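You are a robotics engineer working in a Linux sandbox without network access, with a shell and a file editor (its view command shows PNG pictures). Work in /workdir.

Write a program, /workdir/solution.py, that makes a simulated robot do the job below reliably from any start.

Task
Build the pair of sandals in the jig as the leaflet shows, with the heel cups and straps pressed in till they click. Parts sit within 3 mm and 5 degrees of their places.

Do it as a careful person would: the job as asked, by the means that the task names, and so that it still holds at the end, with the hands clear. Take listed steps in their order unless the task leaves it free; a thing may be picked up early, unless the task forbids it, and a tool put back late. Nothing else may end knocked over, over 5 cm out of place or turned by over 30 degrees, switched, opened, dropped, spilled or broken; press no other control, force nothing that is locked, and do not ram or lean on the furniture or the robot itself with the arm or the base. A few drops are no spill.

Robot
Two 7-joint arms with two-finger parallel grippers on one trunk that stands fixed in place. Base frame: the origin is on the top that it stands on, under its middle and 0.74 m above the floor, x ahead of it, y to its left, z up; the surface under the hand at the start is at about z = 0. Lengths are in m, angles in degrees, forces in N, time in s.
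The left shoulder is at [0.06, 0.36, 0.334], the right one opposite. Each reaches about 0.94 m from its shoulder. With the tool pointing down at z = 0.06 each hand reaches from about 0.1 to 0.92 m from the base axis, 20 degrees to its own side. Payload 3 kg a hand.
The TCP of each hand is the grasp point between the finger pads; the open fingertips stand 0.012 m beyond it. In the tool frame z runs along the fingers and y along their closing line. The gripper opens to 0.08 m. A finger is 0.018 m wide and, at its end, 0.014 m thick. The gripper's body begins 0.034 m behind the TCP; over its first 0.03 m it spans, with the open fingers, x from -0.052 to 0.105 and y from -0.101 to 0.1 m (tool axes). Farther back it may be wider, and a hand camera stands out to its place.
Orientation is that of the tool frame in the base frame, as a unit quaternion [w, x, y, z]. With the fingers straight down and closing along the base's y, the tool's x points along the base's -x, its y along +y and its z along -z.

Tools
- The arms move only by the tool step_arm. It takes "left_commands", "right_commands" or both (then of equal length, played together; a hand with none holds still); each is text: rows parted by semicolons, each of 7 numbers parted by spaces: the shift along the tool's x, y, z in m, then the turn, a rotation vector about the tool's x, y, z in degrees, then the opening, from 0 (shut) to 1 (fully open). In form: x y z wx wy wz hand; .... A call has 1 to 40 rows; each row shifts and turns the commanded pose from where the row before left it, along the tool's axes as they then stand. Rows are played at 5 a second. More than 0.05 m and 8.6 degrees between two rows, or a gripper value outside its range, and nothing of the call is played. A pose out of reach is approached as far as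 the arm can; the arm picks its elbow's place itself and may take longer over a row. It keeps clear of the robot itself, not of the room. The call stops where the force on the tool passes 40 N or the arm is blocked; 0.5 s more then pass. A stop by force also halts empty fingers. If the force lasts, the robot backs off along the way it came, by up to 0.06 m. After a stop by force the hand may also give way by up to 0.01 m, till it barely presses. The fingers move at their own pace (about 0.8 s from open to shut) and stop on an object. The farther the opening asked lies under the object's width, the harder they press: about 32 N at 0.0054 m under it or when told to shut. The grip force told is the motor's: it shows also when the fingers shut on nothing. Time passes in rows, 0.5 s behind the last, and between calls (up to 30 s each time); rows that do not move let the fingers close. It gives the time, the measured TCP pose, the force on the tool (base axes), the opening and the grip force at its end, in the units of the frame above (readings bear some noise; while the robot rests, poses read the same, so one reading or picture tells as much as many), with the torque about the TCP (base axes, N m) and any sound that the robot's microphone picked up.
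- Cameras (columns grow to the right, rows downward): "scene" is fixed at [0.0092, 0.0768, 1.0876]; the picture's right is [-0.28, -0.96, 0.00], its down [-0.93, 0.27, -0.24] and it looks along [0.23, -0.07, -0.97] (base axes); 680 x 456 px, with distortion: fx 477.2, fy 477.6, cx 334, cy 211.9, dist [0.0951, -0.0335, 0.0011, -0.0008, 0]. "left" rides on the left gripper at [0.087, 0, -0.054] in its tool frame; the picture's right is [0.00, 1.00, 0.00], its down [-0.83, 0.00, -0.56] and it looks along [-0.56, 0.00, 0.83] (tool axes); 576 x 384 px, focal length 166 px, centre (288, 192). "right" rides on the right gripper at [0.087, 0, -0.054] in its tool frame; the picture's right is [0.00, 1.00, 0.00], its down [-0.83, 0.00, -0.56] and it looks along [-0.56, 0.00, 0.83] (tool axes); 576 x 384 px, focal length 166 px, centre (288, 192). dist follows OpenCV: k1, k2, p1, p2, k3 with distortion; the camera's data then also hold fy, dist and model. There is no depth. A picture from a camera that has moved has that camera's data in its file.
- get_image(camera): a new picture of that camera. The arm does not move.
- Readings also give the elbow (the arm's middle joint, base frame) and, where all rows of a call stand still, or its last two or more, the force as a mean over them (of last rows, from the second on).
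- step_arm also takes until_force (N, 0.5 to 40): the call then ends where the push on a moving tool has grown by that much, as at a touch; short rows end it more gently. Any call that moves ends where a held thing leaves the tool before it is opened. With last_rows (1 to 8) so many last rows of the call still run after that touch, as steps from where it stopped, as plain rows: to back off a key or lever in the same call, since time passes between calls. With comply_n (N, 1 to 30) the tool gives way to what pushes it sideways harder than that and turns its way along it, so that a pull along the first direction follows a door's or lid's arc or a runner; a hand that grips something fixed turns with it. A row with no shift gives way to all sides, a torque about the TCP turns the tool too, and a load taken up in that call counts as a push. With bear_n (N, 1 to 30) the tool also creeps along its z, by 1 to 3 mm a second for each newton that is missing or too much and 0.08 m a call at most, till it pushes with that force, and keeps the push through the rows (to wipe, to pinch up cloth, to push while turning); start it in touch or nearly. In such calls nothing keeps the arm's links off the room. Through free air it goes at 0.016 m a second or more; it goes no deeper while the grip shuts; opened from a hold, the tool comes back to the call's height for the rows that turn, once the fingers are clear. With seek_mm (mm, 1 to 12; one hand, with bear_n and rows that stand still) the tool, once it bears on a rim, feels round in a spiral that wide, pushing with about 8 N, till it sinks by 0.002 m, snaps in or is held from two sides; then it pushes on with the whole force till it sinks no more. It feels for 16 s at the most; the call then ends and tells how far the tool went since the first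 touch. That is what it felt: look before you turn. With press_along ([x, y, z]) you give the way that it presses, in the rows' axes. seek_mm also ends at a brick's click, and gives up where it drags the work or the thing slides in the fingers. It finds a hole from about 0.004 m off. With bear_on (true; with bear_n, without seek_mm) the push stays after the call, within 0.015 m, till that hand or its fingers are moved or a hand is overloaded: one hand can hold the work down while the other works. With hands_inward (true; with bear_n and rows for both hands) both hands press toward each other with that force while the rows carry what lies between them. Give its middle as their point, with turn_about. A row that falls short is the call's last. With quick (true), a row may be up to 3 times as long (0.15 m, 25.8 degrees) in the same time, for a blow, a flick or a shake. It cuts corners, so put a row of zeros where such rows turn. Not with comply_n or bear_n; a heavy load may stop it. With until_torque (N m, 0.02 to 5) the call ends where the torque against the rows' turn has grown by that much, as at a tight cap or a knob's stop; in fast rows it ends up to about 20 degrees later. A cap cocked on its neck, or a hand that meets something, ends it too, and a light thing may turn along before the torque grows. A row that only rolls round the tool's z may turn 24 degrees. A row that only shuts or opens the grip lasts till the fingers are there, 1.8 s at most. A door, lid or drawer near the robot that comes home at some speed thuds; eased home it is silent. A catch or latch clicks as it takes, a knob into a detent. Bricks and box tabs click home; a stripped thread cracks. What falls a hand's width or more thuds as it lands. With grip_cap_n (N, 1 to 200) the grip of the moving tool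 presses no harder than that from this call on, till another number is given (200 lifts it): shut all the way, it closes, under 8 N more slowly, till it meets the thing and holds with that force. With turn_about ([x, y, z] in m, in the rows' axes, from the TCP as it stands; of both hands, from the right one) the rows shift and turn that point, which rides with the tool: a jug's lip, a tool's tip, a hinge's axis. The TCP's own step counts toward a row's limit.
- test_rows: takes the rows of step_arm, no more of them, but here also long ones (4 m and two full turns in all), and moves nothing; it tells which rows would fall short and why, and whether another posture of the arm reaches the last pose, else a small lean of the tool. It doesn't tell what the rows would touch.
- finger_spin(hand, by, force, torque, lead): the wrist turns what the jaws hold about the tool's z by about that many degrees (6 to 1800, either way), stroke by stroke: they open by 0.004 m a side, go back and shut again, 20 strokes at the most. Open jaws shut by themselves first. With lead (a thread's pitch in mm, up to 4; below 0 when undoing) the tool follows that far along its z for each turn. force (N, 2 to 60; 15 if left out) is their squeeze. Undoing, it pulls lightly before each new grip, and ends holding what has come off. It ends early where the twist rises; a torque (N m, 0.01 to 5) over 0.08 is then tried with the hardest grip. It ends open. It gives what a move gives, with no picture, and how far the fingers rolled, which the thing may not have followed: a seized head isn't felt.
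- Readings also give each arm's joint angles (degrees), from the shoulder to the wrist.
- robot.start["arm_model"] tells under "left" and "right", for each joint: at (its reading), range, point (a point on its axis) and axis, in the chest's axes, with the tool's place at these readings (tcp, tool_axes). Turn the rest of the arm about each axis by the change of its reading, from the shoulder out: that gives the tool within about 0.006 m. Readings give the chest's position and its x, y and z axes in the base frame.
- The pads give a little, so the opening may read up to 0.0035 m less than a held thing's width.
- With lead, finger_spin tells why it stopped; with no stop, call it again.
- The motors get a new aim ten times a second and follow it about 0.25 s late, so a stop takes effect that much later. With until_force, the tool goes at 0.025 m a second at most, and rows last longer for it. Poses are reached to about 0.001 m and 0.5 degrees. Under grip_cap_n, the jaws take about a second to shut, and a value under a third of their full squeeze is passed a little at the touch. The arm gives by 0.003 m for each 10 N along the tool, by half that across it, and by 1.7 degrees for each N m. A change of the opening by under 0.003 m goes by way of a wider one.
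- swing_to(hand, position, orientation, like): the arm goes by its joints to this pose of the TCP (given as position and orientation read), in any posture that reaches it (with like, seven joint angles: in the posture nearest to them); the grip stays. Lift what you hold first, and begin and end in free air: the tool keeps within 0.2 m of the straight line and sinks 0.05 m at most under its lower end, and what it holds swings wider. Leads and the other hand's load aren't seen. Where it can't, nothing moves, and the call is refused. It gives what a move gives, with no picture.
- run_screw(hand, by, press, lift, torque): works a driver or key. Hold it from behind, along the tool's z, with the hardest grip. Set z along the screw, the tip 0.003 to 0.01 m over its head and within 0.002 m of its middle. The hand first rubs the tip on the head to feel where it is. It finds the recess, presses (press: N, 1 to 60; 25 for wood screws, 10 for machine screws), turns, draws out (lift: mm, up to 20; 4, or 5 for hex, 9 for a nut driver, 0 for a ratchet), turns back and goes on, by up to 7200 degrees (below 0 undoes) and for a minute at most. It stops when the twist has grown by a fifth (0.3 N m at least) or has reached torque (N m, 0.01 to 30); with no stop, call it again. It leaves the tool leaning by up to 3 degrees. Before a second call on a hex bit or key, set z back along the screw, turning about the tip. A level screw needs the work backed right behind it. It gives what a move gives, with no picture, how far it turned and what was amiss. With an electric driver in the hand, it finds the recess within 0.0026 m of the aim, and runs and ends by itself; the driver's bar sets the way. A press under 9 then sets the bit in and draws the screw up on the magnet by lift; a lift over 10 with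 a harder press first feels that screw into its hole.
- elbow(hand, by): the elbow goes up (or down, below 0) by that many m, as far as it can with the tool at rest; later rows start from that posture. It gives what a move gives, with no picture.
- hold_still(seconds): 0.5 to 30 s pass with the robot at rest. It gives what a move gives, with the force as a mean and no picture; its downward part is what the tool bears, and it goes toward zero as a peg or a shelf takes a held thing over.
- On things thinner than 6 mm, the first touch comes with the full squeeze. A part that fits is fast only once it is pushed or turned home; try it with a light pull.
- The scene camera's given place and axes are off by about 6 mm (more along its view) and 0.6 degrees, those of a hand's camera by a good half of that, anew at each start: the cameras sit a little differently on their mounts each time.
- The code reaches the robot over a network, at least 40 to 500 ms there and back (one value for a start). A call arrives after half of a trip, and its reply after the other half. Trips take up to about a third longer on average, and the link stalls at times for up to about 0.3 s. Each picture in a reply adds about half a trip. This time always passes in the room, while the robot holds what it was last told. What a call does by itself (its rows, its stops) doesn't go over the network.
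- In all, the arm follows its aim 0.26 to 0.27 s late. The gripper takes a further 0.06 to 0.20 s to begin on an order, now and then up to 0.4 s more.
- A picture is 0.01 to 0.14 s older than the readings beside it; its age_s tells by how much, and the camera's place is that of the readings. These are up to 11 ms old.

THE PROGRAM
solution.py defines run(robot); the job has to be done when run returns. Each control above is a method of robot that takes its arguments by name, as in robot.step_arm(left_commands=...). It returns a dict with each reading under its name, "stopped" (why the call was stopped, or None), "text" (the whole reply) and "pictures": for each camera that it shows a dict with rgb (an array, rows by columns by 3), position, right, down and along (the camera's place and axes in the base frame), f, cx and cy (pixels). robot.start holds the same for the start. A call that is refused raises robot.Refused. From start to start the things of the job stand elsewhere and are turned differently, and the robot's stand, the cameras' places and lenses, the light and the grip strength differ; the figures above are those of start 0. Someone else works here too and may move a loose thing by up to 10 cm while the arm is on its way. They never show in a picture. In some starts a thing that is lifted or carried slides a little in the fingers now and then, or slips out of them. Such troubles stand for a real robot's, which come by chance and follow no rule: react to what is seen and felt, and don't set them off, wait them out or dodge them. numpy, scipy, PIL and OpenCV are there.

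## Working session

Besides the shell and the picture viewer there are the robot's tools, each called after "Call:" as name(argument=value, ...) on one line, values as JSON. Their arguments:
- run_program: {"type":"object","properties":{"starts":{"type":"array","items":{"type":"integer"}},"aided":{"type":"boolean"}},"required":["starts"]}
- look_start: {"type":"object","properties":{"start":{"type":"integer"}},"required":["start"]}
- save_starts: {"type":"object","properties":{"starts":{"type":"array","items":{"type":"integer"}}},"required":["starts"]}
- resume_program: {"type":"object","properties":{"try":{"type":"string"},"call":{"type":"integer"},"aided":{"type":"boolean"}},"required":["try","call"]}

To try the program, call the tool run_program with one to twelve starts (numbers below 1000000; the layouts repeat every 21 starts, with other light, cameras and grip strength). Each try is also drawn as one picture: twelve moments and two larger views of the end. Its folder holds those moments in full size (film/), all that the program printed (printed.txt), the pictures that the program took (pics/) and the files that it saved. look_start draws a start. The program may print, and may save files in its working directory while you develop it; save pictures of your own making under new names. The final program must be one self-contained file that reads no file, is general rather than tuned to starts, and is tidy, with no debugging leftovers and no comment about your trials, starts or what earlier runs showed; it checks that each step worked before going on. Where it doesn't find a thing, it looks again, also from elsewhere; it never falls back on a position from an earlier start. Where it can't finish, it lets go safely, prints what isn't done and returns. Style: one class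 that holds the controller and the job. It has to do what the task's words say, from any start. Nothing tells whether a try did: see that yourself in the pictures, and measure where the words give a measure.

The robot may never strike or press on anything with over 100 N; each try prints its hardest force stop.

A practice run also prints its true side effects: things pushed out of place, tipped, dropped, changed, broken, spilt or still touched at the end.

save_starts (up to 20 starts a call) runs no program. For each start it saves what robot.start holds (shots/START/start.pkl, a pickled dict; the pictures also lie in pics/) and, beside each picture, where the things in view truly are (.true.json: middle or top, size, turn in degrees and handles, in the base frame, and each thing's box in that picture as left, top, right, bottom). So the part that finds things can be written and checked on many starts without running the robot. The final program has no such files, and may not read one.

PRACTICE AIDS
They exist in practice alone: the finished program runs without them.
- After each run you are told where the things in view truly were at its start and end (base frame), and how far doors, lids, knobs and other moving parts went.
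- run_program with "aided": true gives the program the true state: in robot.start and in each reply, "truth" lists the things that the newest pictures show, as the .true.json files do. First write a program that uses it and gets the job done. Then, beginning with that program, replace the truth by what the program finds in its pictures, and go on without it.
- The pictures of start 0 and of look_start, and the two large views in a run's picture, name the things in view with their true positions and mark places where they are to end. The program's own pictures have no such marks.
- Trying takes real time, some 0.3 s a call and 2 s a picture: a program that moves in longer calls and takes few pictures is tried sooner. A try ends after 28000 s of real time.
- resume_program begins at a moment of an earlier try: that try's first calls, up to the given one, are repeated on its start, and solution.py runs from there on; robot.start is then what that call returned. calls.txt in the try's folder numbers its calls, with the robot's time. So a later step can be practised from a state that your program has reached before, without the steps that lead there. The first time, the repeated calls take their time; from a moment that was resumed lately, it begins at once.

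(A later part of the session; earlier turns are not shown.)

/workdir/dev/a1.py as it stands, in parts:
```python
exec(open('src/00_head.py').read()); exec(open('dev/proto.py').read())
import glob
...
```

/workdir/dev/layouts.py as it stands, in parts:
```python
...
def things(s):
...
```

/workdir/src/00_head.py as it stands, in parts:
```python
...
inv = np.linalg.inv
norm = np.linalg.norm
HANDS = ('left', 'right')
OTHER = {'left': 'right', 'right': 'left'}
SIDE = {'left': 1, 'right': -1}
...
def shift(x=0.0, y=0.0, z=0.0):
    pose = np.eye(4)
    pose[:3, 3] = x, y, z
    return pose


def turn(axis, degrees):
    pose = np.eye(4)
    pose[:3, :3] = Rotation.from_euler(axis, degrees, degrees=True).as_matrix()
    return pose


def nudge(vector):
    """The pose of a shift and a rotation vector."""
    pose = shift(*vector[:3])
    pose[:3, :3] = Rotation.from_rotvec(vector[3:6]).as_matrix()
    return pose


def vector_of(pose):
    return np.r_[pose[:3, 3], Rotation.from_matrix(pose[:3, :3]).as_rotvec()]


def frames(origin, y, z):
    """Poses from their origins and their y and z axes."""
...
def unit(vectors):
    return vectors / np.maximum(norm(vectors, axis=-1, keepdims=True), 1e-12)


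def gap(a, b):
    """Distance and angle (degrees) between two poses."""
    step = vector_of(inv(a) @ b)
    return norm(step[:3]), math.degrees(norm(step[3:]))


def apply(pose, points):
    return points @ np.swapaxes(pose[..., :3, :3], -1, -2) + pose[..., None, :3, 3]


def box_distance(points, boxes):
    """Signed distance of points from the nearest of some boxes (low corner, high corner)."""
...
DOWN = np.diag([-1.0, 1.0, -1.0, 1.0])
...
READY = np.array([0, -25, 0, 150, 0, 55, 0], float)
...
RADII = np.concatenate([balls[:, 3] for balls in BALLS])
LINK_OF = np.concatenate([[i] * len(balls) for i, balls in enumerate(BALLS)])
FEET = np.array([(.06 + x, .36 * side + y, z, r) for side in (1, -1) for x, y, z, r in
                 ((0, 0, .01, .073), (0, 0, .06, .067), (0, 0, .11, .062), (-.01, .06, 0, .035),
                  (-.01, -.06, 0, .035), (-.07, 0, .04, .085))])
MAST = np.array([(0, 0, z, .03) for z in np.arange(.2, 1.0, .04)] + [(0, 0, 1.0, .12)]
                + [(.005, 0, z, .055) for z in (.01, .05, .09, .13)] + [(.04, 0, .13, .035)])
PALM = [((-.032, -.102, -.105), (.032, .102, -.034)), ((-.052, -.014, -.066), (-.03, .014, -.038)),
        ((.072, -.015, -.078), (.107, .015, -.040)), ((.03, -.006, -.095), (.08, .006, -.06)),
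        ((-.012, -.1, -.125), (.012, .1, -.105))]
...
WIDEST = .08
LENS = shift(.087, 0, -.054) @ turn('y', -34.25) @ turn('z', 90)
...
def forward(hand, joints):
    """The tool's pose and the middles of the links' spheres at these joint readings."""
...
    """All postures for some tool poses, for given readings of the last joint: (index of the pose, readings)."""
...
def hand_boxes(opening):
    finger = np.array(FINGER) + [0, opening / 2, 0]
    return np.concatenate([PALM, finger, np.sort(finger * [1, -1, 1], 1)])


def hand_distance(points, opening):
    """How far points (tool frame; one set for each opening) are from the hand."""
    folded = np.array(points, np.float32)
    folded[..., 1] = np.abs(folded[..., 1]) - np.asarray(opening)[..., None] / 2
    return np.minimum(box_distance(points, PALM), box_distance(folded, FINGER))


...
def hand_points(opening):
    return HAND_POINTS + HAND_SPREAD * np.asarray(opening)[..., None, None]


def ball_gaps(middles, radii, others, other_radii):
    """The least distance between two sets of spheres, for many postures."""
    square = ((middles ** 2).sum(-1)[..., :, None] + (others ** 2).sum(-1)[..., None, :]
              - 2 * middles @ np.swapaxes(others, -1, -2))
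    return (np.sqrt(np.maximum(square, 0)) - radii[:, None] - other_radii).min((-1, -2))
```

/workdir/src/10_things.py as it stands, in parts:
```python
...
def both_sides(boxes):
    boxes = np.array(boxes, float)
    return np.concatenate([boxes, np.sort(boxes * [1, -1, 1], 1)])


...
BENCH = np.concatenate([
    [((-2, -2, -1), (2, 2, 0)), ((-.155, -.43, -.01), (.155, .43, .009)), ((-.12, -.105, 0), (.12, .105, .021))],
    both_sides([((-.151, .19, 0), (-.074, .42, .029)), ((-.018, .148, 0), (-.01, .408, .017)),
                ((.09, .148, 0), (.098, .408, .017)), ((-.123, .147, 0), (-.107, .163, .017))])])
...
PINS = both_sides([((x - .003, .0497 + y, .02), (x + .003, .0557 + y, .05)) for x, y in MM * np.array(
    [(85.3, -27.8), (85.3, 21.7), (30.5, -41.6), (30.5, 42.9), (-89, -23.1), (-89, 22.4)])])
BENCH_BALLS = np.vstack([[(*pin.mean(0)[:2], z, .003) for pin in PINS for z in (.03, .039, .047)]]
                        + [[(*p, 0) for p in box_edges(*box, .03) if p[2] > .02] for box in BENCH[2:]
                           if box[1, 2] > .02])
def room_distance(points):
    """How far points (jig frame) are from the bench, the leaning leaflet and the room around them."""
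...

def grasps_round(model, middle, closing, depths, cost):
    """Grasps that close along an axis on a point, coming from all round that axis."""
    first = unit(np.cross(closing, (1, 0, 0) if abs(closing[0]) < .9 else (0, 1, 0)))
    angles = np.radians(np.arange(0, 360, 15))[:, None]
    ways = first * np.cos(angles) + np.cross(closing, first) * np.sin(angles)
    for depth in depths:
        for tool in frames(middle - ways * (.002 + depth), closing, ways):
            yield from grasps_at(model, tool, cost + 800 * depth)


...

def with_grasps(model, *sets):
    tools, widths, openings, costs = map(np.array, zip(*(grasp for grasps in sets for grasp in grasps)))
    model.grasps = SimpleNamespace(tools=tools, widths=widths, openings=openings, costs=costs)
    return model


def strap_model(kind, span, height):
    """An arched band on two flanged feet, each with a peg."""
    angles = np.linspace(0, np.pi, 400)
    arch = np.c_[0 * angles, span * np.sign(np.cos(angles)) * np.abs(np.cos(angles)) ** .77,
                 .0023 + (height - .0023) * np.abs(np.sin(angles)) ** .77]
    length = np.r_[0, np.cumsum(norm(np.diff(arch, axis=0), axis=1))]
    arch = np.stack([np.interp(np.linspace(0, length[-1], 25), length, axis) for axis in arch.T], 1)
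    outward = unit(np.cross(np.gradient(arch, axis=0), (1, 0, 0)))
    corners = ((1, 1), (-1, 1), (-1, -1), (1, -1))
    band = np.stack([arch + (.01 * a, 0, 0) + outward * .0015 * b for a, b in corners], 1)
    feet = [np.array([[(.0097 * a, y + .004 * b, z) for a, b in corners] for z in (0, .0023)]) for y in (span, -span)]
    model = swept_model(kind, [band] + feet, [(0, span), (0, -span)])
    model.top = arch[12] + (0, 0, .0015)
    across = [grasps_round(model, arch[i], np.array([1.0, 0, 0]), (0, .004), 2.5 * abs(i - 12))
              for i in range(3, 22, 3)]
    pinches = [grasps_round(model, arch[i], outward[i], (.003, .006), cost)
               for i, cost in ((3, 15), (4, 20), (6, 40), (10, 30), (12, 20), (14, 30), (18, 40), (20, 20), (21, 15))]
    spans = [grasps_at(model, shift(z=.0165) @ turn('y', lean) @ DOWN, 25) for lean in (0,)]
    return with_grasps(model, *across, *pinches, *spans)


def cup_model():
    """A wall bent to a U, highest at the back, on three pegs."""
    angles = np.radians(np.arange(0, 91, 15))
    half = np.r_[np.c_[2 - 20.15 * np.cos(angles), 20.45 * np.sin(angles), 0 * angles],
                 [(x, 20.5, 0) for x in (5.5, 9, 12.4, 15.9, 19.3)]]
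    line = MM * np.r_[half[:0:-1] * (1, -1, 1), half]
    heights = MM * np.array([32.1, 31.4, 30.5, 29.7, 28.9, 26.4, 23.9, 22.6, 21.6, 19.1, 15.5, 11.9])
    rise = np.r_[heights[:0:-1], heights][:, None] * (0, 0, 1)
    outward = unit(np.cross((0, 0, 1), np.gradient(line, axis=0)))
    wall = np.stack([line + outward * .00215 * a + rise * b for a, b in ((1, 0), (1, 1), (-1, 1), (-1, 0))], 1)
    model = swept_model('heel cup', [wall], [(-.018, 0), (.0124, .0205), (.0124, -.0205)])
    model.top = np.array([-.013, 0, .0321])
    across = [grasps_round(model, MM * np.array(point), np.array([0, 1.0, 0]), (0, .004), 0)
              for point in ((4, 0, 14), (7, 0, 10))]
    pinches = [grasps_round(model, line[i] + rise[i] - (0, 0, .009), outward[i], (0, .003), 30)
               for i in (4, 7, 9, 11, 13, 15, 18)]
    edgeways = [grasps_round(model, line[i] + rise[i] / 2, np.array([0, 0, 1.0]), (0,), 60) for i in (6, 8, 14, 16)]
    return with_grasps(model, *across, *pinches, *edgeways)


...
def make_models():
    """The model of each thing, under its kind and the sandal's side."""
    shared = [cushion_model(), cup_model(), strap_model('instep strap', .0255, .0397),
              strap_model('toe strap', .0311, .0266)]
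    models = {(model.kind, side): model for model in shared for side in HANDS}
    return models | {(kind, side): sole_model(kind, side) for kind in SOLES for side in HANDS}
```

```bash
cd /workdir && python3 - <<'EOF'
s=open('src/10_things.py').read()
a=s.index("def grasps_round"); b=s.index("def with_grasps")
s=s[:a]+'''def grasps_round(model, middle, closing, depths, cost, reach=.04):
    """Grasps that close along an axis on a point, coming from all round that axis."""
    first = unit(np.cross(closing, (1, 0, 0) if abs(closing[0]) < .9 else (0, 1, 0)))
    angles = np.radians(np.arange(0, 360, 15))[:, None]
    ways = first * np.cos(angles) + np.cross(closing, first) * np.sin(angles)
    for depth in depths:
        for tool in frames(middle - ways * (.002 + depth), closing, ways):
            yield from grasps_at(model, tool, cost + 1500 * depth, reach)


def grasps_at(model, tool, cost, reach=.04):
    """The grasp at a tool pose, centred on what lies between the pads, with the camera to either side."""
    local = apply(inv(tool), model.fine)
    held = local[(np.abs(local - (0, 0, .002)) < (.009, reach, .01)).all(1), 1]
    if len(held) < 6 or np.ptp(held) > max(.0085, 4 * reach - .04):
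        return
    width, centre = np.ptp(held), (held.max() + held.min()) / 2
    opening, local = min(width + .014, WIDEST - .001), local - (0, centre, 0)
    passing = np.concatenate([local[::2] + (0, 0, back) for back in (0, .012, .03)])
    if hand_distance(local, width).min() > -.0008 and hand_distance(passing, opening).min() > .0025:
        for flip in (0, 180):
            yield tool @ shift(y=centre) @ turn('z', flip), width, opening, cost + 4000 * width * (width < .01)


'''+s[b:]
s=s.replace("(.003, .006), cost)\n               for i, cost in ((3, 15), (4, 20), (6, 40), (10, 30), (12, 20), (14, 30), (18, 40), (20, 20), (21, 15))]","(.003, .006), 0, .009)\n               for i in (3, 4, 6, 10, 12, 14, 18, 20, 21)]")
s=s.replace("""    spans = [grasps_at(model, shift(z=.0165) @ turn('y', lean) @ DOWN, 25) for lean in (0,)]
    return with_grasps(model, *across, *pinches, *spans)""","""    return with_grasps(model, *across, *pinches, grasps_at(model, shift(z=.0165) @ DOWN, 25))""")
s=s.replace("outward[i], (0, .003), 30)","outward[i], (0, .003), 10, .009)")
open('src/10_things.py','w').write(s)
EOF
python3 /tmp/t.py | tail -8
cat > src/20_vision.py <<'EOF'


# ---------------------------------------------------------------- pictures

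def make_view(picture, blockers=(), hand=None):
    """A picture with its camera's pose as given, and the boxes (pose, corners) that may hide things in it."""
    given = frames(np.array(picture['position']), np.array(picture['down']), np.array(picture['along']))
    given[:3, :3] = Rotation.from_matrix(given[:3, :3]).as_matrix()
    return SimpleNamespace(
        rgb=cv2.GaussianBlur(picture['rgb'].astype(np.float32), (0, 0), .5), given=given, pose=given, hand=hand,
        focal=picture['f'], centre=np.array([picture['cx'], picture['cy']]) - .5, blockers=list(blockers),
        bend=np.array(picture.get('dist', (0, 0)))[:2], size=np.array(picture['rgb'].shape[1::-1]), masks={})


def in_camera(view, points):
    return (points - view.pose[:3, 3]) @ view.pose[:3, :3]


def project(view, points):
    local = in_camera(view, points)
    flat = local[..., :2] / np.maximum(local[..., 2:], 1e-3)
    if view.bend.any():
        square = np.minimum((flat ** 2).sum(-1, keepdims=True), 1)
        flat = flat * (1 + view.bend[0] * square + view.bend[1] * square ** 2)
    return view.centre + view.focal * flat


def hidden(view, points, margin=2):
    """Which points lie outside the picture or behind something known."""
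    pixels = project(view, points)
    unseen = ((pixels < margin) | (pixels > view.size - 1 - margin)).any(-1)
    for pose, boxes in view.blockers:
        back = inv(pose)
        eye = apply(back, view.pose[None, :3, 3])[0]
        slow = np.float32(1 / (apply(back, points) - eye + 1e-9))[..., None, :]
        low, high = np.float32(boxes[:, 0] - eye) * slow, np.float32(boxes[:, 1] - eye) * slow
        enter, leave = np.minimum(low, high).max(-1), np.maximum(low, high).min(-1)
        unseen |= ((enter < leave) & (enter < 1) & (enter > 0)).any(-1)
    return unseen
EOF
cat > src/30_motion.py <<'EOF'


class SandalMaker:
    """The controller of the two arms and their cameras, and the job."""

    def __init__(self, robot):
        self.robot = robot
        self.state = dict(robot.start)
        self.rng = np.random.default_rng(1)
        self.models = make_models()
        self.aim = {hand: self.tool(hand) for hand in HANDS}
        self.opening = {hand: WIDEST for hand in HANDS}
        self.mount = {hand: np.eye(4) for hand in HANDS}     # how each camera really sits on its hand
        self.held = {hand: None for hand in HANDS}
        self.refused = {hand: np.full((1, 7), np.inf) for hand in HANDS}
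        self.jig = None
        self.parts = []
        self.heard = ''

    # ------------------------------------------------------------ readings

    def tool(self, hand):
        w, x, y, z = self.state[hand + '_orientation']
        pose = shift(*self.state[hand + '_position'])
        pose[:3, :3] = Rotation.from_quat([x, y, z, w]).as_matrix()
        return pose

    def joints(self, hand):
        return np.array(self.state[hand + '_joint angles'], float)

    def width(self, hand):
        return self.state[hand + '_grip_width']

    def take(self, reply):
        """Notes a reply's readings and sounds; what a hand holds moves with it. Returns why it was stopped."""
        self.state.update(reply)
        self.heard += ' %s' % reply.get('heard', '')
        for hand, part in self.held.items():
            if part:
                part.pose = self.tool(hand) @ part.in_hand
        return reply['stopped']

    # ------------------------------------------------------------ clearances

    def room_gap(self, points):
        return room_distance(apply(inv(self.jig), points))

    def load(self, hand):
        """Points on what the hand holds, in the tool's frame."""
        part = self.held[hand]
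        return apply(part.in_hand, part.model.cloud) if part else np.zeros((0, 3))

    def robot_balls(self, hand, alone):
        other = [] if alone else [np.c_[forward(OTHER[hand], self.joints(OTHER[hand]))[1], RADII]]
        return np.vstack([FEET, MAST] + other)

    def hand_gap(self, hand, tools, opening, skip=None, load=None, alone=False):
        """The hand's and its load's least distance from everything but its own arm, at each tool pose."""
        tools = np.reshape(tools, (-1, 4, 4))
        opening = np.broadcast_to(opening, len(tools))
        points = apply(tools, hand_points(opening))
        gaps = self.room_gap(points).min(1)
        clouds = [apply(self.jig, BENCH_BALLS[:, :3])] + [
            apply(part.pose, part.model.cloud) for part in self.parts
            if part is not skip and part is not self.held[hand]]
        if not alone:
            clouds.append(apply(self.tool(OTHER[hand]), hand_points(self.width(OTHER[hand]))))
        small = np.vstack(clouds)
        small = np.c_[small, np.r_[BENCH_BALLS[:, 3], np.zeros(len(small) - len(BENCH_BALLS))]]
        large = self.robot_balls(hand, alone)
        balls = np.vstack([small, large])
        for chunk in np.array_split(np.flatnonzero(gaps > -.002), len(tools) // 40 + 1):
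            if len(chunk):
                span = points[chunk].reshape(-1, 3)
                near = balls[box_distance(balls[:, :3], [(span.min(0), span.max(0))]) - balls[:, 3] < .05]
                apart = hand_distance(apply(inv(tools[chunk]), near[:, :3]), opening[chunk]) - near[:, 3]
                gaps[chunk] = np.minimum(gaps[chunk], apart.min(1, initial=1))
        if load is not None and len(load):
            carried = apply(tools, load)
            apart = cKDTree(small[:, :3]).query(carried, distance_upper_bound=.04)[0] - .003
            gaps = np.minimum(gaps, np.minimum(apart, self.room_gap(carried)).min(1))
            gaps = np.minimum(gaps, ball_gaps(carried[:, ::4], np.zeros(len(load[::4])), large[:, :3], large[:, 3]))
        return gaps

    def arm_gap(self, hand, joints, alone=False):
        """The links' least distance from the robot itself and from the room, in each posture."""
        tools, middles = forward(hand, joints)
        large = self.robot_balls(hand, alone)
        free, outer, inner = LINK_OF >= 2, LINK_OF >= 4, LINK_OF <= 1
        gaps = [ball_gaps(middles[:, free], RADII[free], large[:, :3], large[:, 3]),
                ball_gaps(middles[:, outer], RADII[outer], middles[:, inner], RADII[inner]),
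                (box_distance(apply(inv(tools), middles[:, LINK_OF <= 3]), PALM) - RADII[LINK_OF <= 3]).min(1),
                (np.minimum(self.room_gap(middles[:, free]), middles[:, free, 2] - .055) - RADII[free]).min(1)]
        if not alone:
            local = apply(inv(self.tool(OTHER[hand])), middles[:, free])
            gaps.append((hand_distance(local, self.width(OTHER[hand])) - RADII[free]).min(1))
        return np.min(gaps, 0)

    def clearance(self, hand, joints):
        return np.minimum(self.arm_gap(hand, joints),
                          self.hand_gap(hand, forward(hand, joints)[0], self.width(hand), load=self.load(hand)))

    def postures(self, hand, tools, start=None, alone=False):
        """The best posture for each tool pose, and its cost (infinite where there is none)."""
        tools = np.reshape(tools, (-1, 4, 4))
        start = self.joints(hand) if start is None else start
        index, joints = inverse(hand, tools)
        best, costs = np.zeros((len(tools), 7)), np.full(len(tools), np.inf)
        if len(index):
            apart = self.arm_gap(hand, joints, alone)
            spare = np.minimum(joints - LIMITS[:, 0], LIMITS[:, 1] - joints)
            cost = (.25 * np.abs(joints - start).max(1) + np.abs(joints - READY) @ [.06, .06, .12, 0, .12, .04, .03]
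                    + 2000 * np.maximum(.03 - apart, 0) + np.maximum(10 - spare, 0).sum(1) * 2
                    + .5 * np.maximum(np.abs(joints[:, 4]) - 90, 0))
            cost[(apart < .006) | (np.abs(joints[:, None] - self.refused[hand]).max(2).min(1) < 8)] = np.inf
            order = np.argsort(-cost)
            best[index[order]], costs[index[order]] = joints[order], cost[order]
        return best, costs

    def nearby(self, hand, tool, joints, alone=False):
        """The clear posture for a tool pose that lies next to a given posture, or None."""
        _, found = inverse(hand, tool, joints[6] + np.arange(-30, 30.1, 1.5))
        found = found[np.abs(found - joints).max(1) < 45]
        if not len(found):
            return None
        apart = self.arm_gap(hand, found, alone)
        cost = norm(found - joints, axis=1) + 2000 * np.maximum(.012 - apart, 0)
        return found[cost.argmin()] if apart[cost.argmin()] > .003 else None

    # ------------------------------------------------------------ motion

    def swing(self, hand, tool, like=None):
        """One move by the joints, which ends more exactly than rows do."""
        x, y, z, w = Rotation.from_matrix(tool[:3, :3]).as_quat().tolist()
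        like = self.joints(hand) if like is None else like
        try:
            reply = self.robot.swing_to(hand=hand, position=tool[:3, 3].tolist(), orientation=[w, x, y, z],
                                        like=like.tolist())
        except self.robot.Refused:
            return False
        stopped = self.take(reply)
        self.aim[hand] = self.tool(hand) if stopped else tool
        self.check_hold(hand)
        if stopped or gap(self.tool(hand), tool)[0] > .006:
            raise RuntimeError('the %s arm did not get where it was sent (%s)' % (hand, stopped))
        return True

    def route(self, hand, goal):
        """Postures that lead clear of everything to a goal: straight, over the top, or by two growing trees."""
        start = self.joints(hand)
        ends = np.array([start, goal])
        allowed = np.minimum(self.clearance(hand, ends) - .002, .015)

        def free(a, b):
            way = np.linspace(a, b, int(np.abs(b - a).max() / 2.5) + 2)
            need = np.minimum(allowed + .0004 * np.maximum(np.abs(way[:, None] - ends).max(2) - 8, 0), .015).min(1)
            return (self.clearance(hand, way) >= need).all()

        def shortened(path):
            while len(path) > 1:
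                step = next(i for i in range(len(path) - 1, 0, -1) if i == 1 or free(path[0], path[i]))
                path = path[step:]
                yield path[0]

        if free(start, goal):
            return [goal]
        trees = [[[start]], [[goal]]]
        raised = [self.nearby(hand, shift(z=rise) @ forward(hand, end)[0], end) for rise in (.05, .1) for end in ends]
        for attempt in range(260):
            near, far = trees[attempt % 2], trees[1 - attempt % 2]
            if attempt < len(raised) and raised[attempt] is not None:
                wish = raised[attempt]
            else:
                between = start + (goal - start) * self.rng.uniform(-.1, 1.1)
                wish = between + (READY - between) * self.rng.uniform(0, .8) + self.rng.normal(0, 8 + attempt / 8, 7)
            path = min(near, key=lambda branch: norm(branch[-1] - wish))
            step = np.clip(wish, *LIMITS.T) - path[-1]
            new = path[-1] + step * min(1, (50 if attempt % 4 < 2 else 20) / np.abs(step).max(initial=1))
            if free(path[-1], new):
                near.append(path + [new])
                other = min(far, key=lambda branch: norm(branch[-1] - new))
                if free(new, other[-1]):
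                    whole = path + [new] + other[::-1]
                    return list(shortened(whole[::-1] if attempt % 2 else whole))
        return None

    def travel(self, hand, goal):
        """Takes the arm to a posture."""
        for _ in range(3):
            if np.abs(goal - self.joints(hand)).max() < .3:
                return
            path = self.route(hand, goal)
            if path is None:
                break
            for a, b in zip([self.joints(hand)] + path, path):
                way = np.linspace(a, b, int((np.abs(b - a) / [75, 60, 75, 60, 90, 90, 130]).max()) + 2)[1:]
                if not all(self.swing(hand, forward(hand, joints)[0], joints) for joints in way):
                    break
            else:
                return
        self.refused[hand] = np.vstack([self.refused[hand], goal])
        raise RuntimeError('the %s arm found no way to its goal' % hand)

    def rows(self, hand, steps, **options):
        """Plays steps (tool frame) with the fingers as they were last told. Returns why it was stopped."""
        text = ';'.join(' '.join('%.5f' % value for value in (*step[:3], *np.degrees(step[3:]),
                                                              self.opening[hand] / WIDEST)) for step in steps)
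        return self.take(self.robot.step_arm(**{hand + '_commands': text}, **options))

    def glide(self, hand, tool, pace=.02, **options):
        """A straight move, at so many metres a row. Returns why it was stopped."""
        start = self.aim[hand]
        whole, (length, angle) = vector_of(inv(start) @ tool), gap(start, tool)
        count = min(40, math.ceil(max(length / pace, angle / 6, 1)))
        way = [start @ nudge(whole * i / count) for i in range(count + 1)]
        stopped = self.rows(hand, [vector_of(inv(a) @ b) for a, b in zip(way, way[1:])], **options)
        self.aim[hand] = tool
        if stopped:
            gone = vector_of(inv(start) @ self.tool(hand))[:3] @ whole[:3] / max(length ** 2, 1e-9)
            self.aim[hand] = start @ nudge(whole * np.clip(gone, -1, 1))
        self.check_hold(hand)
        return stopped

    def set_fingers(self, hand, opening):
        """Opens the fingers so wide, or shuts them at 0. Returns how wide they then are."""
        self.opening[hand] = min(opening, WIDEST)
        if abs(self.width(hand) - opening) > .001 or not opening:
            self.rows(hand, [np.zeros(6)])
        return self.width(hand)

    def check_hold(self, hand):
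        part = self.held[hand]
        if part and self.width(hand) < max(.4 * part.width, part.width - .008):
            self.held[hand], part.known = None, False
            raise RuntimeError('the %s slipped out of the %s hand' % (part.model.kind, hand))

    def park(self, hand):
        """Takes an arm out of the other's way."""
        rests = READY + np.array([(out, lean, 0, bend, 0, 0, 0) for out in (-15, 0, 12)
                                  for lean, bend in ((0, 0), (-15, -5))])
        rest = rests[np.argmax(np.minimum(self.clearance(hand, rests), .04))]
        if np.abs(rest - self.joints(hand)).max() > 10:
            self.travel(hand, rest)

    # ------------------------------------------------------------ looking

    def blockers(self):
        """The hands, the bench and the arms' feet as boxes that hide what is behind them."""
        grow = np.array([[-1], [1]])
        feet = both_sides([((-.09, .29, 0), (.125, .43, .3))])
        bench = [] if self.jig is None else [(self.jig, np.concatenate([BENCH[1:] - grow * .0015, PINS]))]
        return bench + [(np.eye(4), feet)] + [
            (self.tool(hand), np.delete(hand_boxes(self.width(hand)), (2, 3), 0) + grow * .0007) for hand in HANDS]

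    def picture(self, camera):
        view = make_view(self.robot.get_image(camera=camera)['pictures'][camera], self.blockers(), camera)
        view.pose = view.given @ self.mount.get(camera, np.eye(4))
        return view

    def look(self, hand, points, distance, others=(), steepest=90, flattest=35):
        """Takes a hand's camera to a clear view of some points, unlike the other views, and takes a picture."""
        target = points.mean(0)
        count = 700
        around, up = self.rng.uniform(0, 2 * np.pi, count), np.radians(self.rng.uniform(flattest, steepest, count))
        toward = -np.c_[np.cos(around) * np.cos(up), np.sin(around) * np.cos(up), np.sin(up)]
        ranges = distance * self.rng.uniform(.9, 1.35, count)
        down = unit(np.cross(toward, self.rng.normal(size=(count, 3))))
        tools = frames(target - toward * ranges[:, None], down, toward) @ turn('x', -12) @ inv(LENS)
        costs = 80 * ranges / distance
        for view in others:
            apart = np.degrees(np.arccos(np.clip(toward @ unit(target - view.pose[:3, 3]), -1, 1)))
            costs += 2.5 * np.maximum(55 - apart, 0)
        keep = np.flatnonzero(self.hand_gap(hand, tools, self.width(hand), load=self.load(hand)) > .022)
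        keep = keep[np.argsort(costs[keep])[:260]]
        joints, posture_costs = self.postures(hand, tools[keep])
        costs = costs[keep] + posture_costs
        best = np.argsort(costs)[:40]
        still = [blocker for blocker in self.blockers() if gap(blocker[0], self.tool(hand))[0] > 0]
        for i in best:
            trial = SimpleNamespace(pose=tools[keep[i]] @ LENS, focal=166, centre=np.array([288, 192]),
                                    size=np.array([576, 330]), bend=np.zeros(2), blockers=still)
            costs[i] += 200 * hidden(trial, points).mean()
        for i in best[np.argsort(costs[best])[:3]]:
            if np.isfinite(costs[i]) and self.route(hand, joints[i]) is not None:
                self.travel(hand, joints[i])
                return self.picture(hand)
        return None
EOF
cat > dev/c1.py <<'EOF'


import pickle
def run(robot):
    j = SandalMaker(robot); n = [0]
    raw = robot.get_image
    for h in HANDS: j.glide(h, shift(-.06, 0, .06) @ j.aim[h], .04)
    th = robot.start['truth']
    J = [np.array(t['centre']) - [.045, .1803 * (1 if 'left' in t['name'] else -1), 0] for t in th if 'midsole' in t['name']][0]
    j.jig = shift(J[0], J[1], 0)
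    todo = [t for t in th if 'cup' in t['name'] or 'strap' in t['name']]
    for t in todo:
        j.parts.append(SimpleNamespace(pose=shift(*t['centre'][:2], .018), model=j.models['instep strap', 'left']))
    def save(v, name):
        if v is None: print('no view', name); return []
        with open(name + '.pkl', 'wb') as f: pickle.dump({'view': {k: (np.round(x).astype(np.uint8) if k == 'rgb' else x) for k, x in vars(v).items()}, 'truth': th, 'jig': j.jig, 'tools': {h: j.tool(h) for h in HANDS}}, f)
        return [v]
    for h in HANDS: j.park(h)
    for h in HANDS:
        vs = []
        for k in range(5):
            vs += save(j.look(h, apply(j.jig, np.array([(x, y, .022) for x in (-.09, 0, .09) for y in (-.06, .06)])), .19, vs[-3:], flattest=45), 'cal_%s%d' % (h, k))
        for k, (x, y) in enumerate([(-.17, .12), (-.15, .42), (.03, .45)]):
            save(j.look(h, apply(j.jig, np.array([(x, y * SIDE[h], .05)])), .24, flattest=65), 'far_%s%d' % (h, k))
        for i, t in enumerate(todo):
            if (t['centre'][1] > 0) == (h == 'left'):
                vs = []
                for k in range(2):
                    try: vs += save(j.look(h, np.array(t['centre']) + .015 * np.r_[np.eye(3), -np.eye(3)[:2]], .135, vs, flattest=40), 'near%d_%d' % (i, k))
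                    except RuntimeError as e: print(e)
        j.park(h)
EOF
cat > dev/mock.py <<'EOF'
# kinematic stand-in for offline checks of the planning code
import pickle
class Mock:
    class Refused(Exception): pass
    def __init__(s, start):
        s.start=pickle.load(open('shots/%d/start.pkl'%start,'rb')); s.st={k:v for k,v in s.start.items() if k!='pictures'}; s.t=0; s.n=0
        import layouts; s.start['truth']=layouts.things(start)[1]
    def put(s,h,T,q):
        x,y,z,w=Rotation.from_matrix(T[:3,:3]).as_quat(); s.st[h+'_position']=T[:3,3].tolist(); s.st[h+'_orientation']=[w,x,y,z]; s.st[h+'_joint angles']=list(q); s.st['stopped']=None; s.n+=1
        return dict(s.st)
    def swing_to(s,hand,position,orientation,like):
        T=shift(*position); w,x,y,z=orientation; T[:3,:3]=Rotation.from_quat([x,y,z,w]).as_matrix()
        s.t+=.9+np.abs(np.array(like)-s.st[hand+'_joint angles']).max()/40
        return s.put(hand,T,s.near(hand,T,np.array(like)))
    def near(s,h,T,q):
        _,J=inverse(h,T,q[6]+np.arange(-30,30.1,.5))
        return J[norm(J-q,axis=1).argmin()] if len(J) else q
    def step_arm(s,**k):
        h='left' if 'left_commands' in k else 'right'; T=shift(*s.st[h+'_position']); w,x,y,z=s.st[h+'_orientation']; T[:3,:3]=Rotation.from_quat([x,y,z,w]).as_matrix(); q=np.array(s.st[h+'_joint angles'])
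        for r in k[h+'_commands'].split(';'):
            v=np.array(r.split(),float); T=T@nudge(np.r_[v[:3],np.radians(v[3:6])]); q=s.near(h,T,q); s.t+=.2; s.st[h+'_grip_width']=v[6]*.08
        s.t+=.7; return s.put(h,T,q)
    def get_image(s,camera):
        T=forward(camera,s.st[camera+'_joint angles'])[0]@LENS; s.t+=3
        return {'pictures':{camera:dict(rgb=np.zeros((384,576,3),np.uint8),position=T[:3,3],right=T[:3,0],down=T[:3,1],along=T[:3,2],f=166,cx=288,cy=192)}}
EOF
cat > /tmp/t.py <<'EOF'
import time,sys,os; sys.path.insert(0,'/workdir/dev')
exec(''.join(open(f).read() for f in ('src/00_head.py','src/10_things.py','src/20_vision.py','src/30_motion.py','dev/c1.py','dev/mock.py')).replace("name + '.pkl'","'/tmp/x.pkl'"))
for s in (4,19):
    r=Mock(s); t=time.time(); run(r); print(s,r.t,r.n,time.time()-t)
EOF
timeout 300 python3 /tmp/t.py
```

```text
4.308111906051636
('cushion', 'left') 144 28 16 90 18 {26.0: 18}
('heel cup', 'left') 1682 89 162 937 358 {4.0: 4, 5.0: 64, 6.0: 12, 7.0: 28, 8.0: 32, 29.0: 4, 30.0: 24, 31.0: 24, 45.0: 166}
('instep strap', 'left') 1558 84 120 979 728 {4.0: 100, 5.0: 110, 6.0: 18, 7.0: 36, 8.0: 88, 20.0: 374, 54.0: 2}
('toe strap', 'left') 1514 62 116 950 628 {3.0: 8, 4.0: 80, 5.0: 64, 6.0: 24, 7.0: 48, 8.0: 32, 20.0: 370, 65.0: 2}
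('outsole', 'left') 564 211 97 664 4 {50.0: 4}
('midsole', 'left') 564 212 139 664 4 {50.0: 4}
('footbed', 'left') 367 154 95 521 4 {50.0: 4}
4 187.92509886137896 48 25.83157777786255
the left arm found no way to its goal
19 170.8180376291954 44 33.87408185005188
```

```bash
cd /workdir; ls; ls src dev runs; wc -l src/* dev/*.py; cat src/00_head.py
```

```text
dev
pics
runs
shots
solution.py
src
start0
v
dev:
a1.py
base.py
c1.py
cal1r.npy
crop.py
e1.py
e2.py
e3.py
e4.py
geo.py
guard.py
k1.py
kin.py
layouts.py
m1.py
m2.py
m2b.py
m3.py
m4.py
m5.py
m6.py
mock.py
mont.py
outl.npz
p1.py
p2.py
p3.py
p4.py
proto.py
shapefit.py
shapes.pkl

runs:
002_start1
003_start1
004_start1
005_start1
006_start1
007_start8
008_start8
009_start8
010_start8
011_start8
012_start8

src:
00_head.py
10_things.py
20_vision.py
30_motion.py
   195 src/00_head.py
   234 src/10_things.py
    39 src/20_vision.py
   287 src/30_motion.py
    14 dev/a1.py
    58 dev/base.py
    31 dev/c1.py
    24 dev/crop.py
    13 dev/e1.py
    29 dev/e2.py
    40 dev/e3.py
   107 dev/e4.py
    26 dev/geo.py
    12 dev/guard.py
    21 dev/k1.py
    71 dev/kin.py
    16 dev/layouts.py
    18 dev/m1.py
    57 dev/m2.py
    57 dev/m2b.py
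    16 dev/m3.py
    22 dev/m4.py
    42 dev/m5.py
    48 dev/m6.py
    25 dev/mock.py
    21 dev/mont.py
    40 dev/p1.py
    26 dev/p2.py
    25 dev/p3.py
    30 dev/p4.py
   110 dev/proto.py
   123 dev/shapefit.py
  1877 total
"""Builds the pair of child's sandals in the jig, step by step as the leaflet shows."""
import math
from types import SimpleNamespace

import cv2
import numpy as np
from scipy import ndimage
from scipy.spatial import cKDTree
from scipy.spatial.transform import Rotation

inv = np.linalg.inv
norm = np.linalg.norm
HANDS = ('left', 'right')
OTHER = {'left': 'right', 'right': 'left'}
SIDE = {'left': 1, 'right': -1}


# ---------------------------------------------------------------- poses (4 x 4 matrices)

def shift(x=0.0, y=0.0, z=0.0):
    pose = np.eye(4)
    pose[:3, 3] = x, y, z
    return pose


def turn(axis, degrees):
    pose = np.eye(4)
    pose[:3, :3] = Rotation.from_euler(axis, degrees, degrees=True).as_matrix()
    return pose


def nudge(vector):
    """The pose of a shift and a rotation vector."""
    pose = shift(*vector[:3])
    pose[:3, :3] = Rotation.from_rotvec(vector[3:6]).as_matrix()
    return pose


def vector_of(pose):
    return np.r_[pose[:3, 3], Rotation.from_matrix(pose[:3, :3]).as_rotvec()]


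def frames(origin, y, z):
    """Poses from their origins and their y and z axes."""
    origin, y, z = np.broadcast_arrays(origin, y, z)
    poses = np.zeros(origin.shape[:-1] + (4, 4))
    poses[..., :3, :] = np.stack([np.cross(y, z), y, z, origin], -1)
    poses[..., 3, 3] = 1
    return poses


def unit(vectors):
    return vectors / np.maximum(norm(vectors, axis=-1, keepdims=True), 1e-12)


def gap(a, b):
    """Distance and angle (degrees) between two poses."""
    step = vector_of(inv(a) @ b)
    return norm(step[:3]), math.degrees(norm(step[3:]))


def apply(pose, points):
    return points @ np.swapaxes(pose[..., :3, :3], -1, -2) + pose[..., None, :3, 3]


def box_distance(points, boxes):
    """Signed distance of points from the nearest of some boxes (low corner, high corner)."""
    x, y, z = np.ascontiguousarray(np.moveaxis(points, -1, 0), np.float32)
    nearest = np.full(x.shape, np.inf, np.float32)
    for low, high in np.asarray(boxes, np.float32):
        dx, dy, dz = (np.maximum(low[i] - v, v - high[i]) for i, v in enumerate((x, y, z)))
        outside = np.sqrt(np.maximum(dx, 0) ** 2 + np.maximum(dy, 0) ** 2 + np.maximum(dz, 0) ** 2)
        nearest = np.minimum(nearest, outside + np.minimum(np.maximum(np.maximum(dx, dy), dz), 0))
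    return nearest


def box_edges(low, high, spacing):
    """Points along the twelve edges of a box."""
    axes = [np.linspace(a, b, max(2, round((b - a) / spacing) + 1)) for a, b in zip(low, high)]
    grid = np.stack(np.meshgrid(*axes, indexing='ij'), -1).reshape(-1, 3)
    return grid[(np.isclose(grid, low) | np.isclose(grid, high)).sum(1) >= 2]


# ---------------------------------------------------------------- the arms (the left one mirrors the right)

DOWN = np.diag([-1.0, 1.0, -1.0, 1.0])
MIRROR = np.diag([1.0, -1.0, 1.0, 1.0])
SHOULDER = shift(.06, -.36, .334)
FLANGE = shift(z=.207) @ turn('z', 180)
LINKS = [turn('x', twist) @ shift(a, 0, d) for a, d, twist in
         ((0, 0, 0), (0, 0, -90), (0, .316, 90), (.0825, 0, 90), (-.0825, .384, -90), (0, 0, 90), (.088, 0, 90))]
LIMITS = np.array([[-160, 160], [-96, 96], [-160, 160], [10, 173], [-160, 160], [-20, 175], [-204, 114]], float)
READY = np.array([0, -25, 0, 150, 0, 55, 0], float)
BALLS = [np.array(balls) for balls in (      # x, y, z, radius of the spheres that fill each link
    [(0, 0, -.17, .059), (0, 0, -.125, .058), (0, -.02, -.07, .058), (0, -.035, 0, .058), (0, -.072, 0, .055)],
    [(0, 0, .035, .058), (0, 0, .072, .055), (0, -.07, .025, .058), (0, -.12, 0, .058), (0, -.165, 0, .057)],
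    [(0, 0, -.105, .057), (.01, .005, -.06, .055), (.05, .03, -.025, .054), (.0825, .025, 0, .054),
     (.0825, .06, 0, .052)],
    [(0, 0, .025, .054), (0, 0, .06, .052), (-.04, .03, .03, .054), (-.0825, .06, 0, .055), (-.0825, .1, 0, .056)],
    [(0, 0, -.225, .056), (0, .04, -.18, .046), (0, .075, -.14, .034), (0, .085, -.1, .032), (0, .09, -.055, .036),
     (0, .078, 0, .05), (0, .035, 0, .05)],
    [(0, 0, .005, .049), (.045, 0, .005, .045), (.088, .035, 0, .046), (.088, -.012, 0, .046)],
    [(0, 0, .068, .046), (0, .045, .08, .028), (0, .068, .083, .022)])]
RADII = np.concatenate([balls[:, 3] for balls in BALLS])
LINK_OF = np.concatenate([[i] * len(balls) for i, balls in enumerate(BALLS)])
FEET = np.array([(.06 + x, .36 * side + y, z, r) for side in (1, -1) for x, y, z, r in
                 ((0, 0, .01, .073), (0, 0, .06, .067), (0, 0, .11, .062), (-.01, .06, 0, .035),
                  (-.01, -.06, 0, .035), (-.07, 0, .04, .085))])
MAST = np.array([(0, 0, z, .03) for z in np.arange(.2, 1.0, .04)] + [(0, 0, 1.0, .12)]
                + [(.005, 0, z, .055) for z in (.01, .05, .09, .13)] + [(.04, 0, .13, .035)])
PALM = [((-.032, -.102, -.105), (.032, .102, -.034)), ((-.052, -.014, -.066), (-.03, .014, -.038)),
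        ((.072, -.015, -.078), (.107, .015, -.040)), ((.03, -.006, -.095), (.08, .006, -.06)),
        ((-.012, -.1, -.125), (.012, .1, -.105))]
FINGER = [((-.009, 0, 0), (.009, .016, .012)), ((-.0095, 0, -.011), (.0095, .021, 0)),
          ((-.0105, .001, -.036), (.0105, .0265, -.011))]
WIDEST = .08
LENS = shift(.087, 0, -.054) @ turn('y', -34.25) @ turn('z', 90)


def link(i, angle):
    pose = np.zeros(np.shape(angle) + (4, 4))
    pose[..., 0, 0] = pose[..., 1, 1] = np.cos(angle)
    pose[..., 1, 0] = np.sin(angle)
    pose[..., 0, 1] = -np.sin(angle)
    pose[..., 2, 2] = pose[..., 3, 3] = 1
    return LINKS[i] @ pose


def forward(hand, joints):
    """The tool's pose and the middles of the links' spheres at these joint readings."""
    angles = np.radians(np.asarray(joints, float) * [1, 1, 1, -1, 1, -1, 1] + [0, 0, 0, 0, 0, 180, 0])
    pose, middles = SHOULDER if hand == 'right' else MIRROR @ SHOULDER, []
    for i, balls in enumerate(BALLS):
        pose = pose @ link(i, angles[..., i])
        middles.append(apply(pose, balls[:, :3]))
    return pose @ (FLANGE if hand == 'right' else FLANGE @ MIRROR), np.concatenate(middles, -2)


def inverse(hand, tools, last=np.arange(-203, 114, 8)):
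    """All postures for some tool poses, for given readings of the last joint: (index of the pose, readings)."""
    tools = np.reshape(tools, (-1, 4, 4))
    if hand == 'left':
        tools = MIRROR @ tools @ MIRROR
    q7 = np.radians(last)
    wrist = ((inv(SHOULDER) @ tools @ inv(FLANGE))[:, None] @ inv(link(6, q7))).reshape(-1, 4, 4)
    index, q7 = np.repeat(np.arange(len(tools)), len(q7)), np.tile(q7, len(tools))
    back = -np.einsum('nji,nj->ni', wrist[:, :3, :3], wrist[:, :3, 3])
    upper, lower = math.hypot(.0825, .316), math.hypot(.0825, .384)
    upper_at, lower_at = math.atan2(-.316, -.0825), math.atan2(.384, -.0825)
    bend = (upper ** 2 + lower ** 2 - (back ** 2).sum(1)) / (2 * upper * lower)
    q4 = (upper_at - lower_at + np.arccos(np.clip(bend, -1, 1)) + np.pi) % (2 * np.pi) - np.pi
    across, along = upper * np.cos(upper_at - q4) + .0825, upper * np.sin(upper_at - q4) - .384
    lean = along / np.maximum(np.hypot(back[:, 0], back[:, 1]), 1e-9)
    k = np.flatnonzero((np.abs(bend) < 1) & (np.abs(lean) < 1))
    branch, k = np.repeat([1, -1], len(k)), np.tile(k, 2)
    q6 = (np.arctan2(back[k, 0], back[k, 1]) + branch * np.arccos(lean[k]) + 1) % (2 * np.pi) - 1
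    sixth = link(5, q6)[:, :3, :3]
    seen = np.einsum('nij,nj->ni', sixth, back[k])
    q5 = (np.arctan2(0, across[k]) - np.arctan2(seen[:, 1], seen[:, 0]) + np.pi) % (2 * np.pi) - np.pi
    third = wrist[k, :3, :3] @ np.swapaxes(link(3, q4[k])[:, :3, :3] @ link(4, q5)[:, :3, :3] @ sixth, 1, 2)
    joints = np.degrees(np.vstack([np.stack([
        np.arctan2(sign * third[:, 1, 2], sign * third[:, 0, 2]), sign * np.arccos(np.clip(third[:, 2, 2], -1, 1)),
        np.arctan2(sign * third[:, 2, 1], -sign * third[:, 2, 0]), -q4[k], q5, np.pi - q6, q7[k]], 1)
        for sign in (1, -1)]))
    allowed = ((joints > LIMITS[:, 0]) & (joints < LIMITS[:, 1])).all(1)
    return np.tile(index[k], 2)[allowed], joints[allowed]


def hand_boxes(opening):
    finger = np.array(FINGER) + [0, opening / 2, 0]
    return np.concatenate([PALM, finger, np.sort(finger * [1, -1, 1], 1)])


def hand_distance(points, opening):
    """How far points (tool frame; one set for each opening) are from the hand."""
    folded = np.array(points, np.float32)
    folded[..., 1] = np.abs(folded[..., 1]) - np.asarray(opening)[..., None] / 2
    return np.minimum(box_distance(points, PALM), box_distance(folded, FINGER))


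PALM_POINTS = np.vstack([box_edges(*box, .026) for box in PALM[:3]])
FINGER_POINTS = np.vstack([box_edges(*box, .013) for box in FINGER])
HAND_POINTS = np.vstack([PALM_POINTS, FINGER_POINTS, FINGER_POINTS * [1, -1, 1]])
HAND_SPREAD = np.repeat([(0, 0, 0), (0, .5, 0), (0, -.5, 0)], [len(PALM_POINTS)] + 2 * [len(FINGER_POINTS)], 0)


def hand_points(opening):
    return HAND_POINTS + HAND_SPREAD * np.asarray(opening)[..., None, None]


def ball_gaps(middles, radii, others, other_radii):
    """The least distance between two sets of spheres, for many postures."""
    square = ((middles ** 2).sum(-1)[..., :, None] + (others ** 2).sum(-1)[..., None, :]
              - 2 * middles @ np.swapaxes(others, -1, -2))
    return (np.sqrt(np.maximum(square, 0)) - radii[:, None] - other_radii).min((-1, -2))
```

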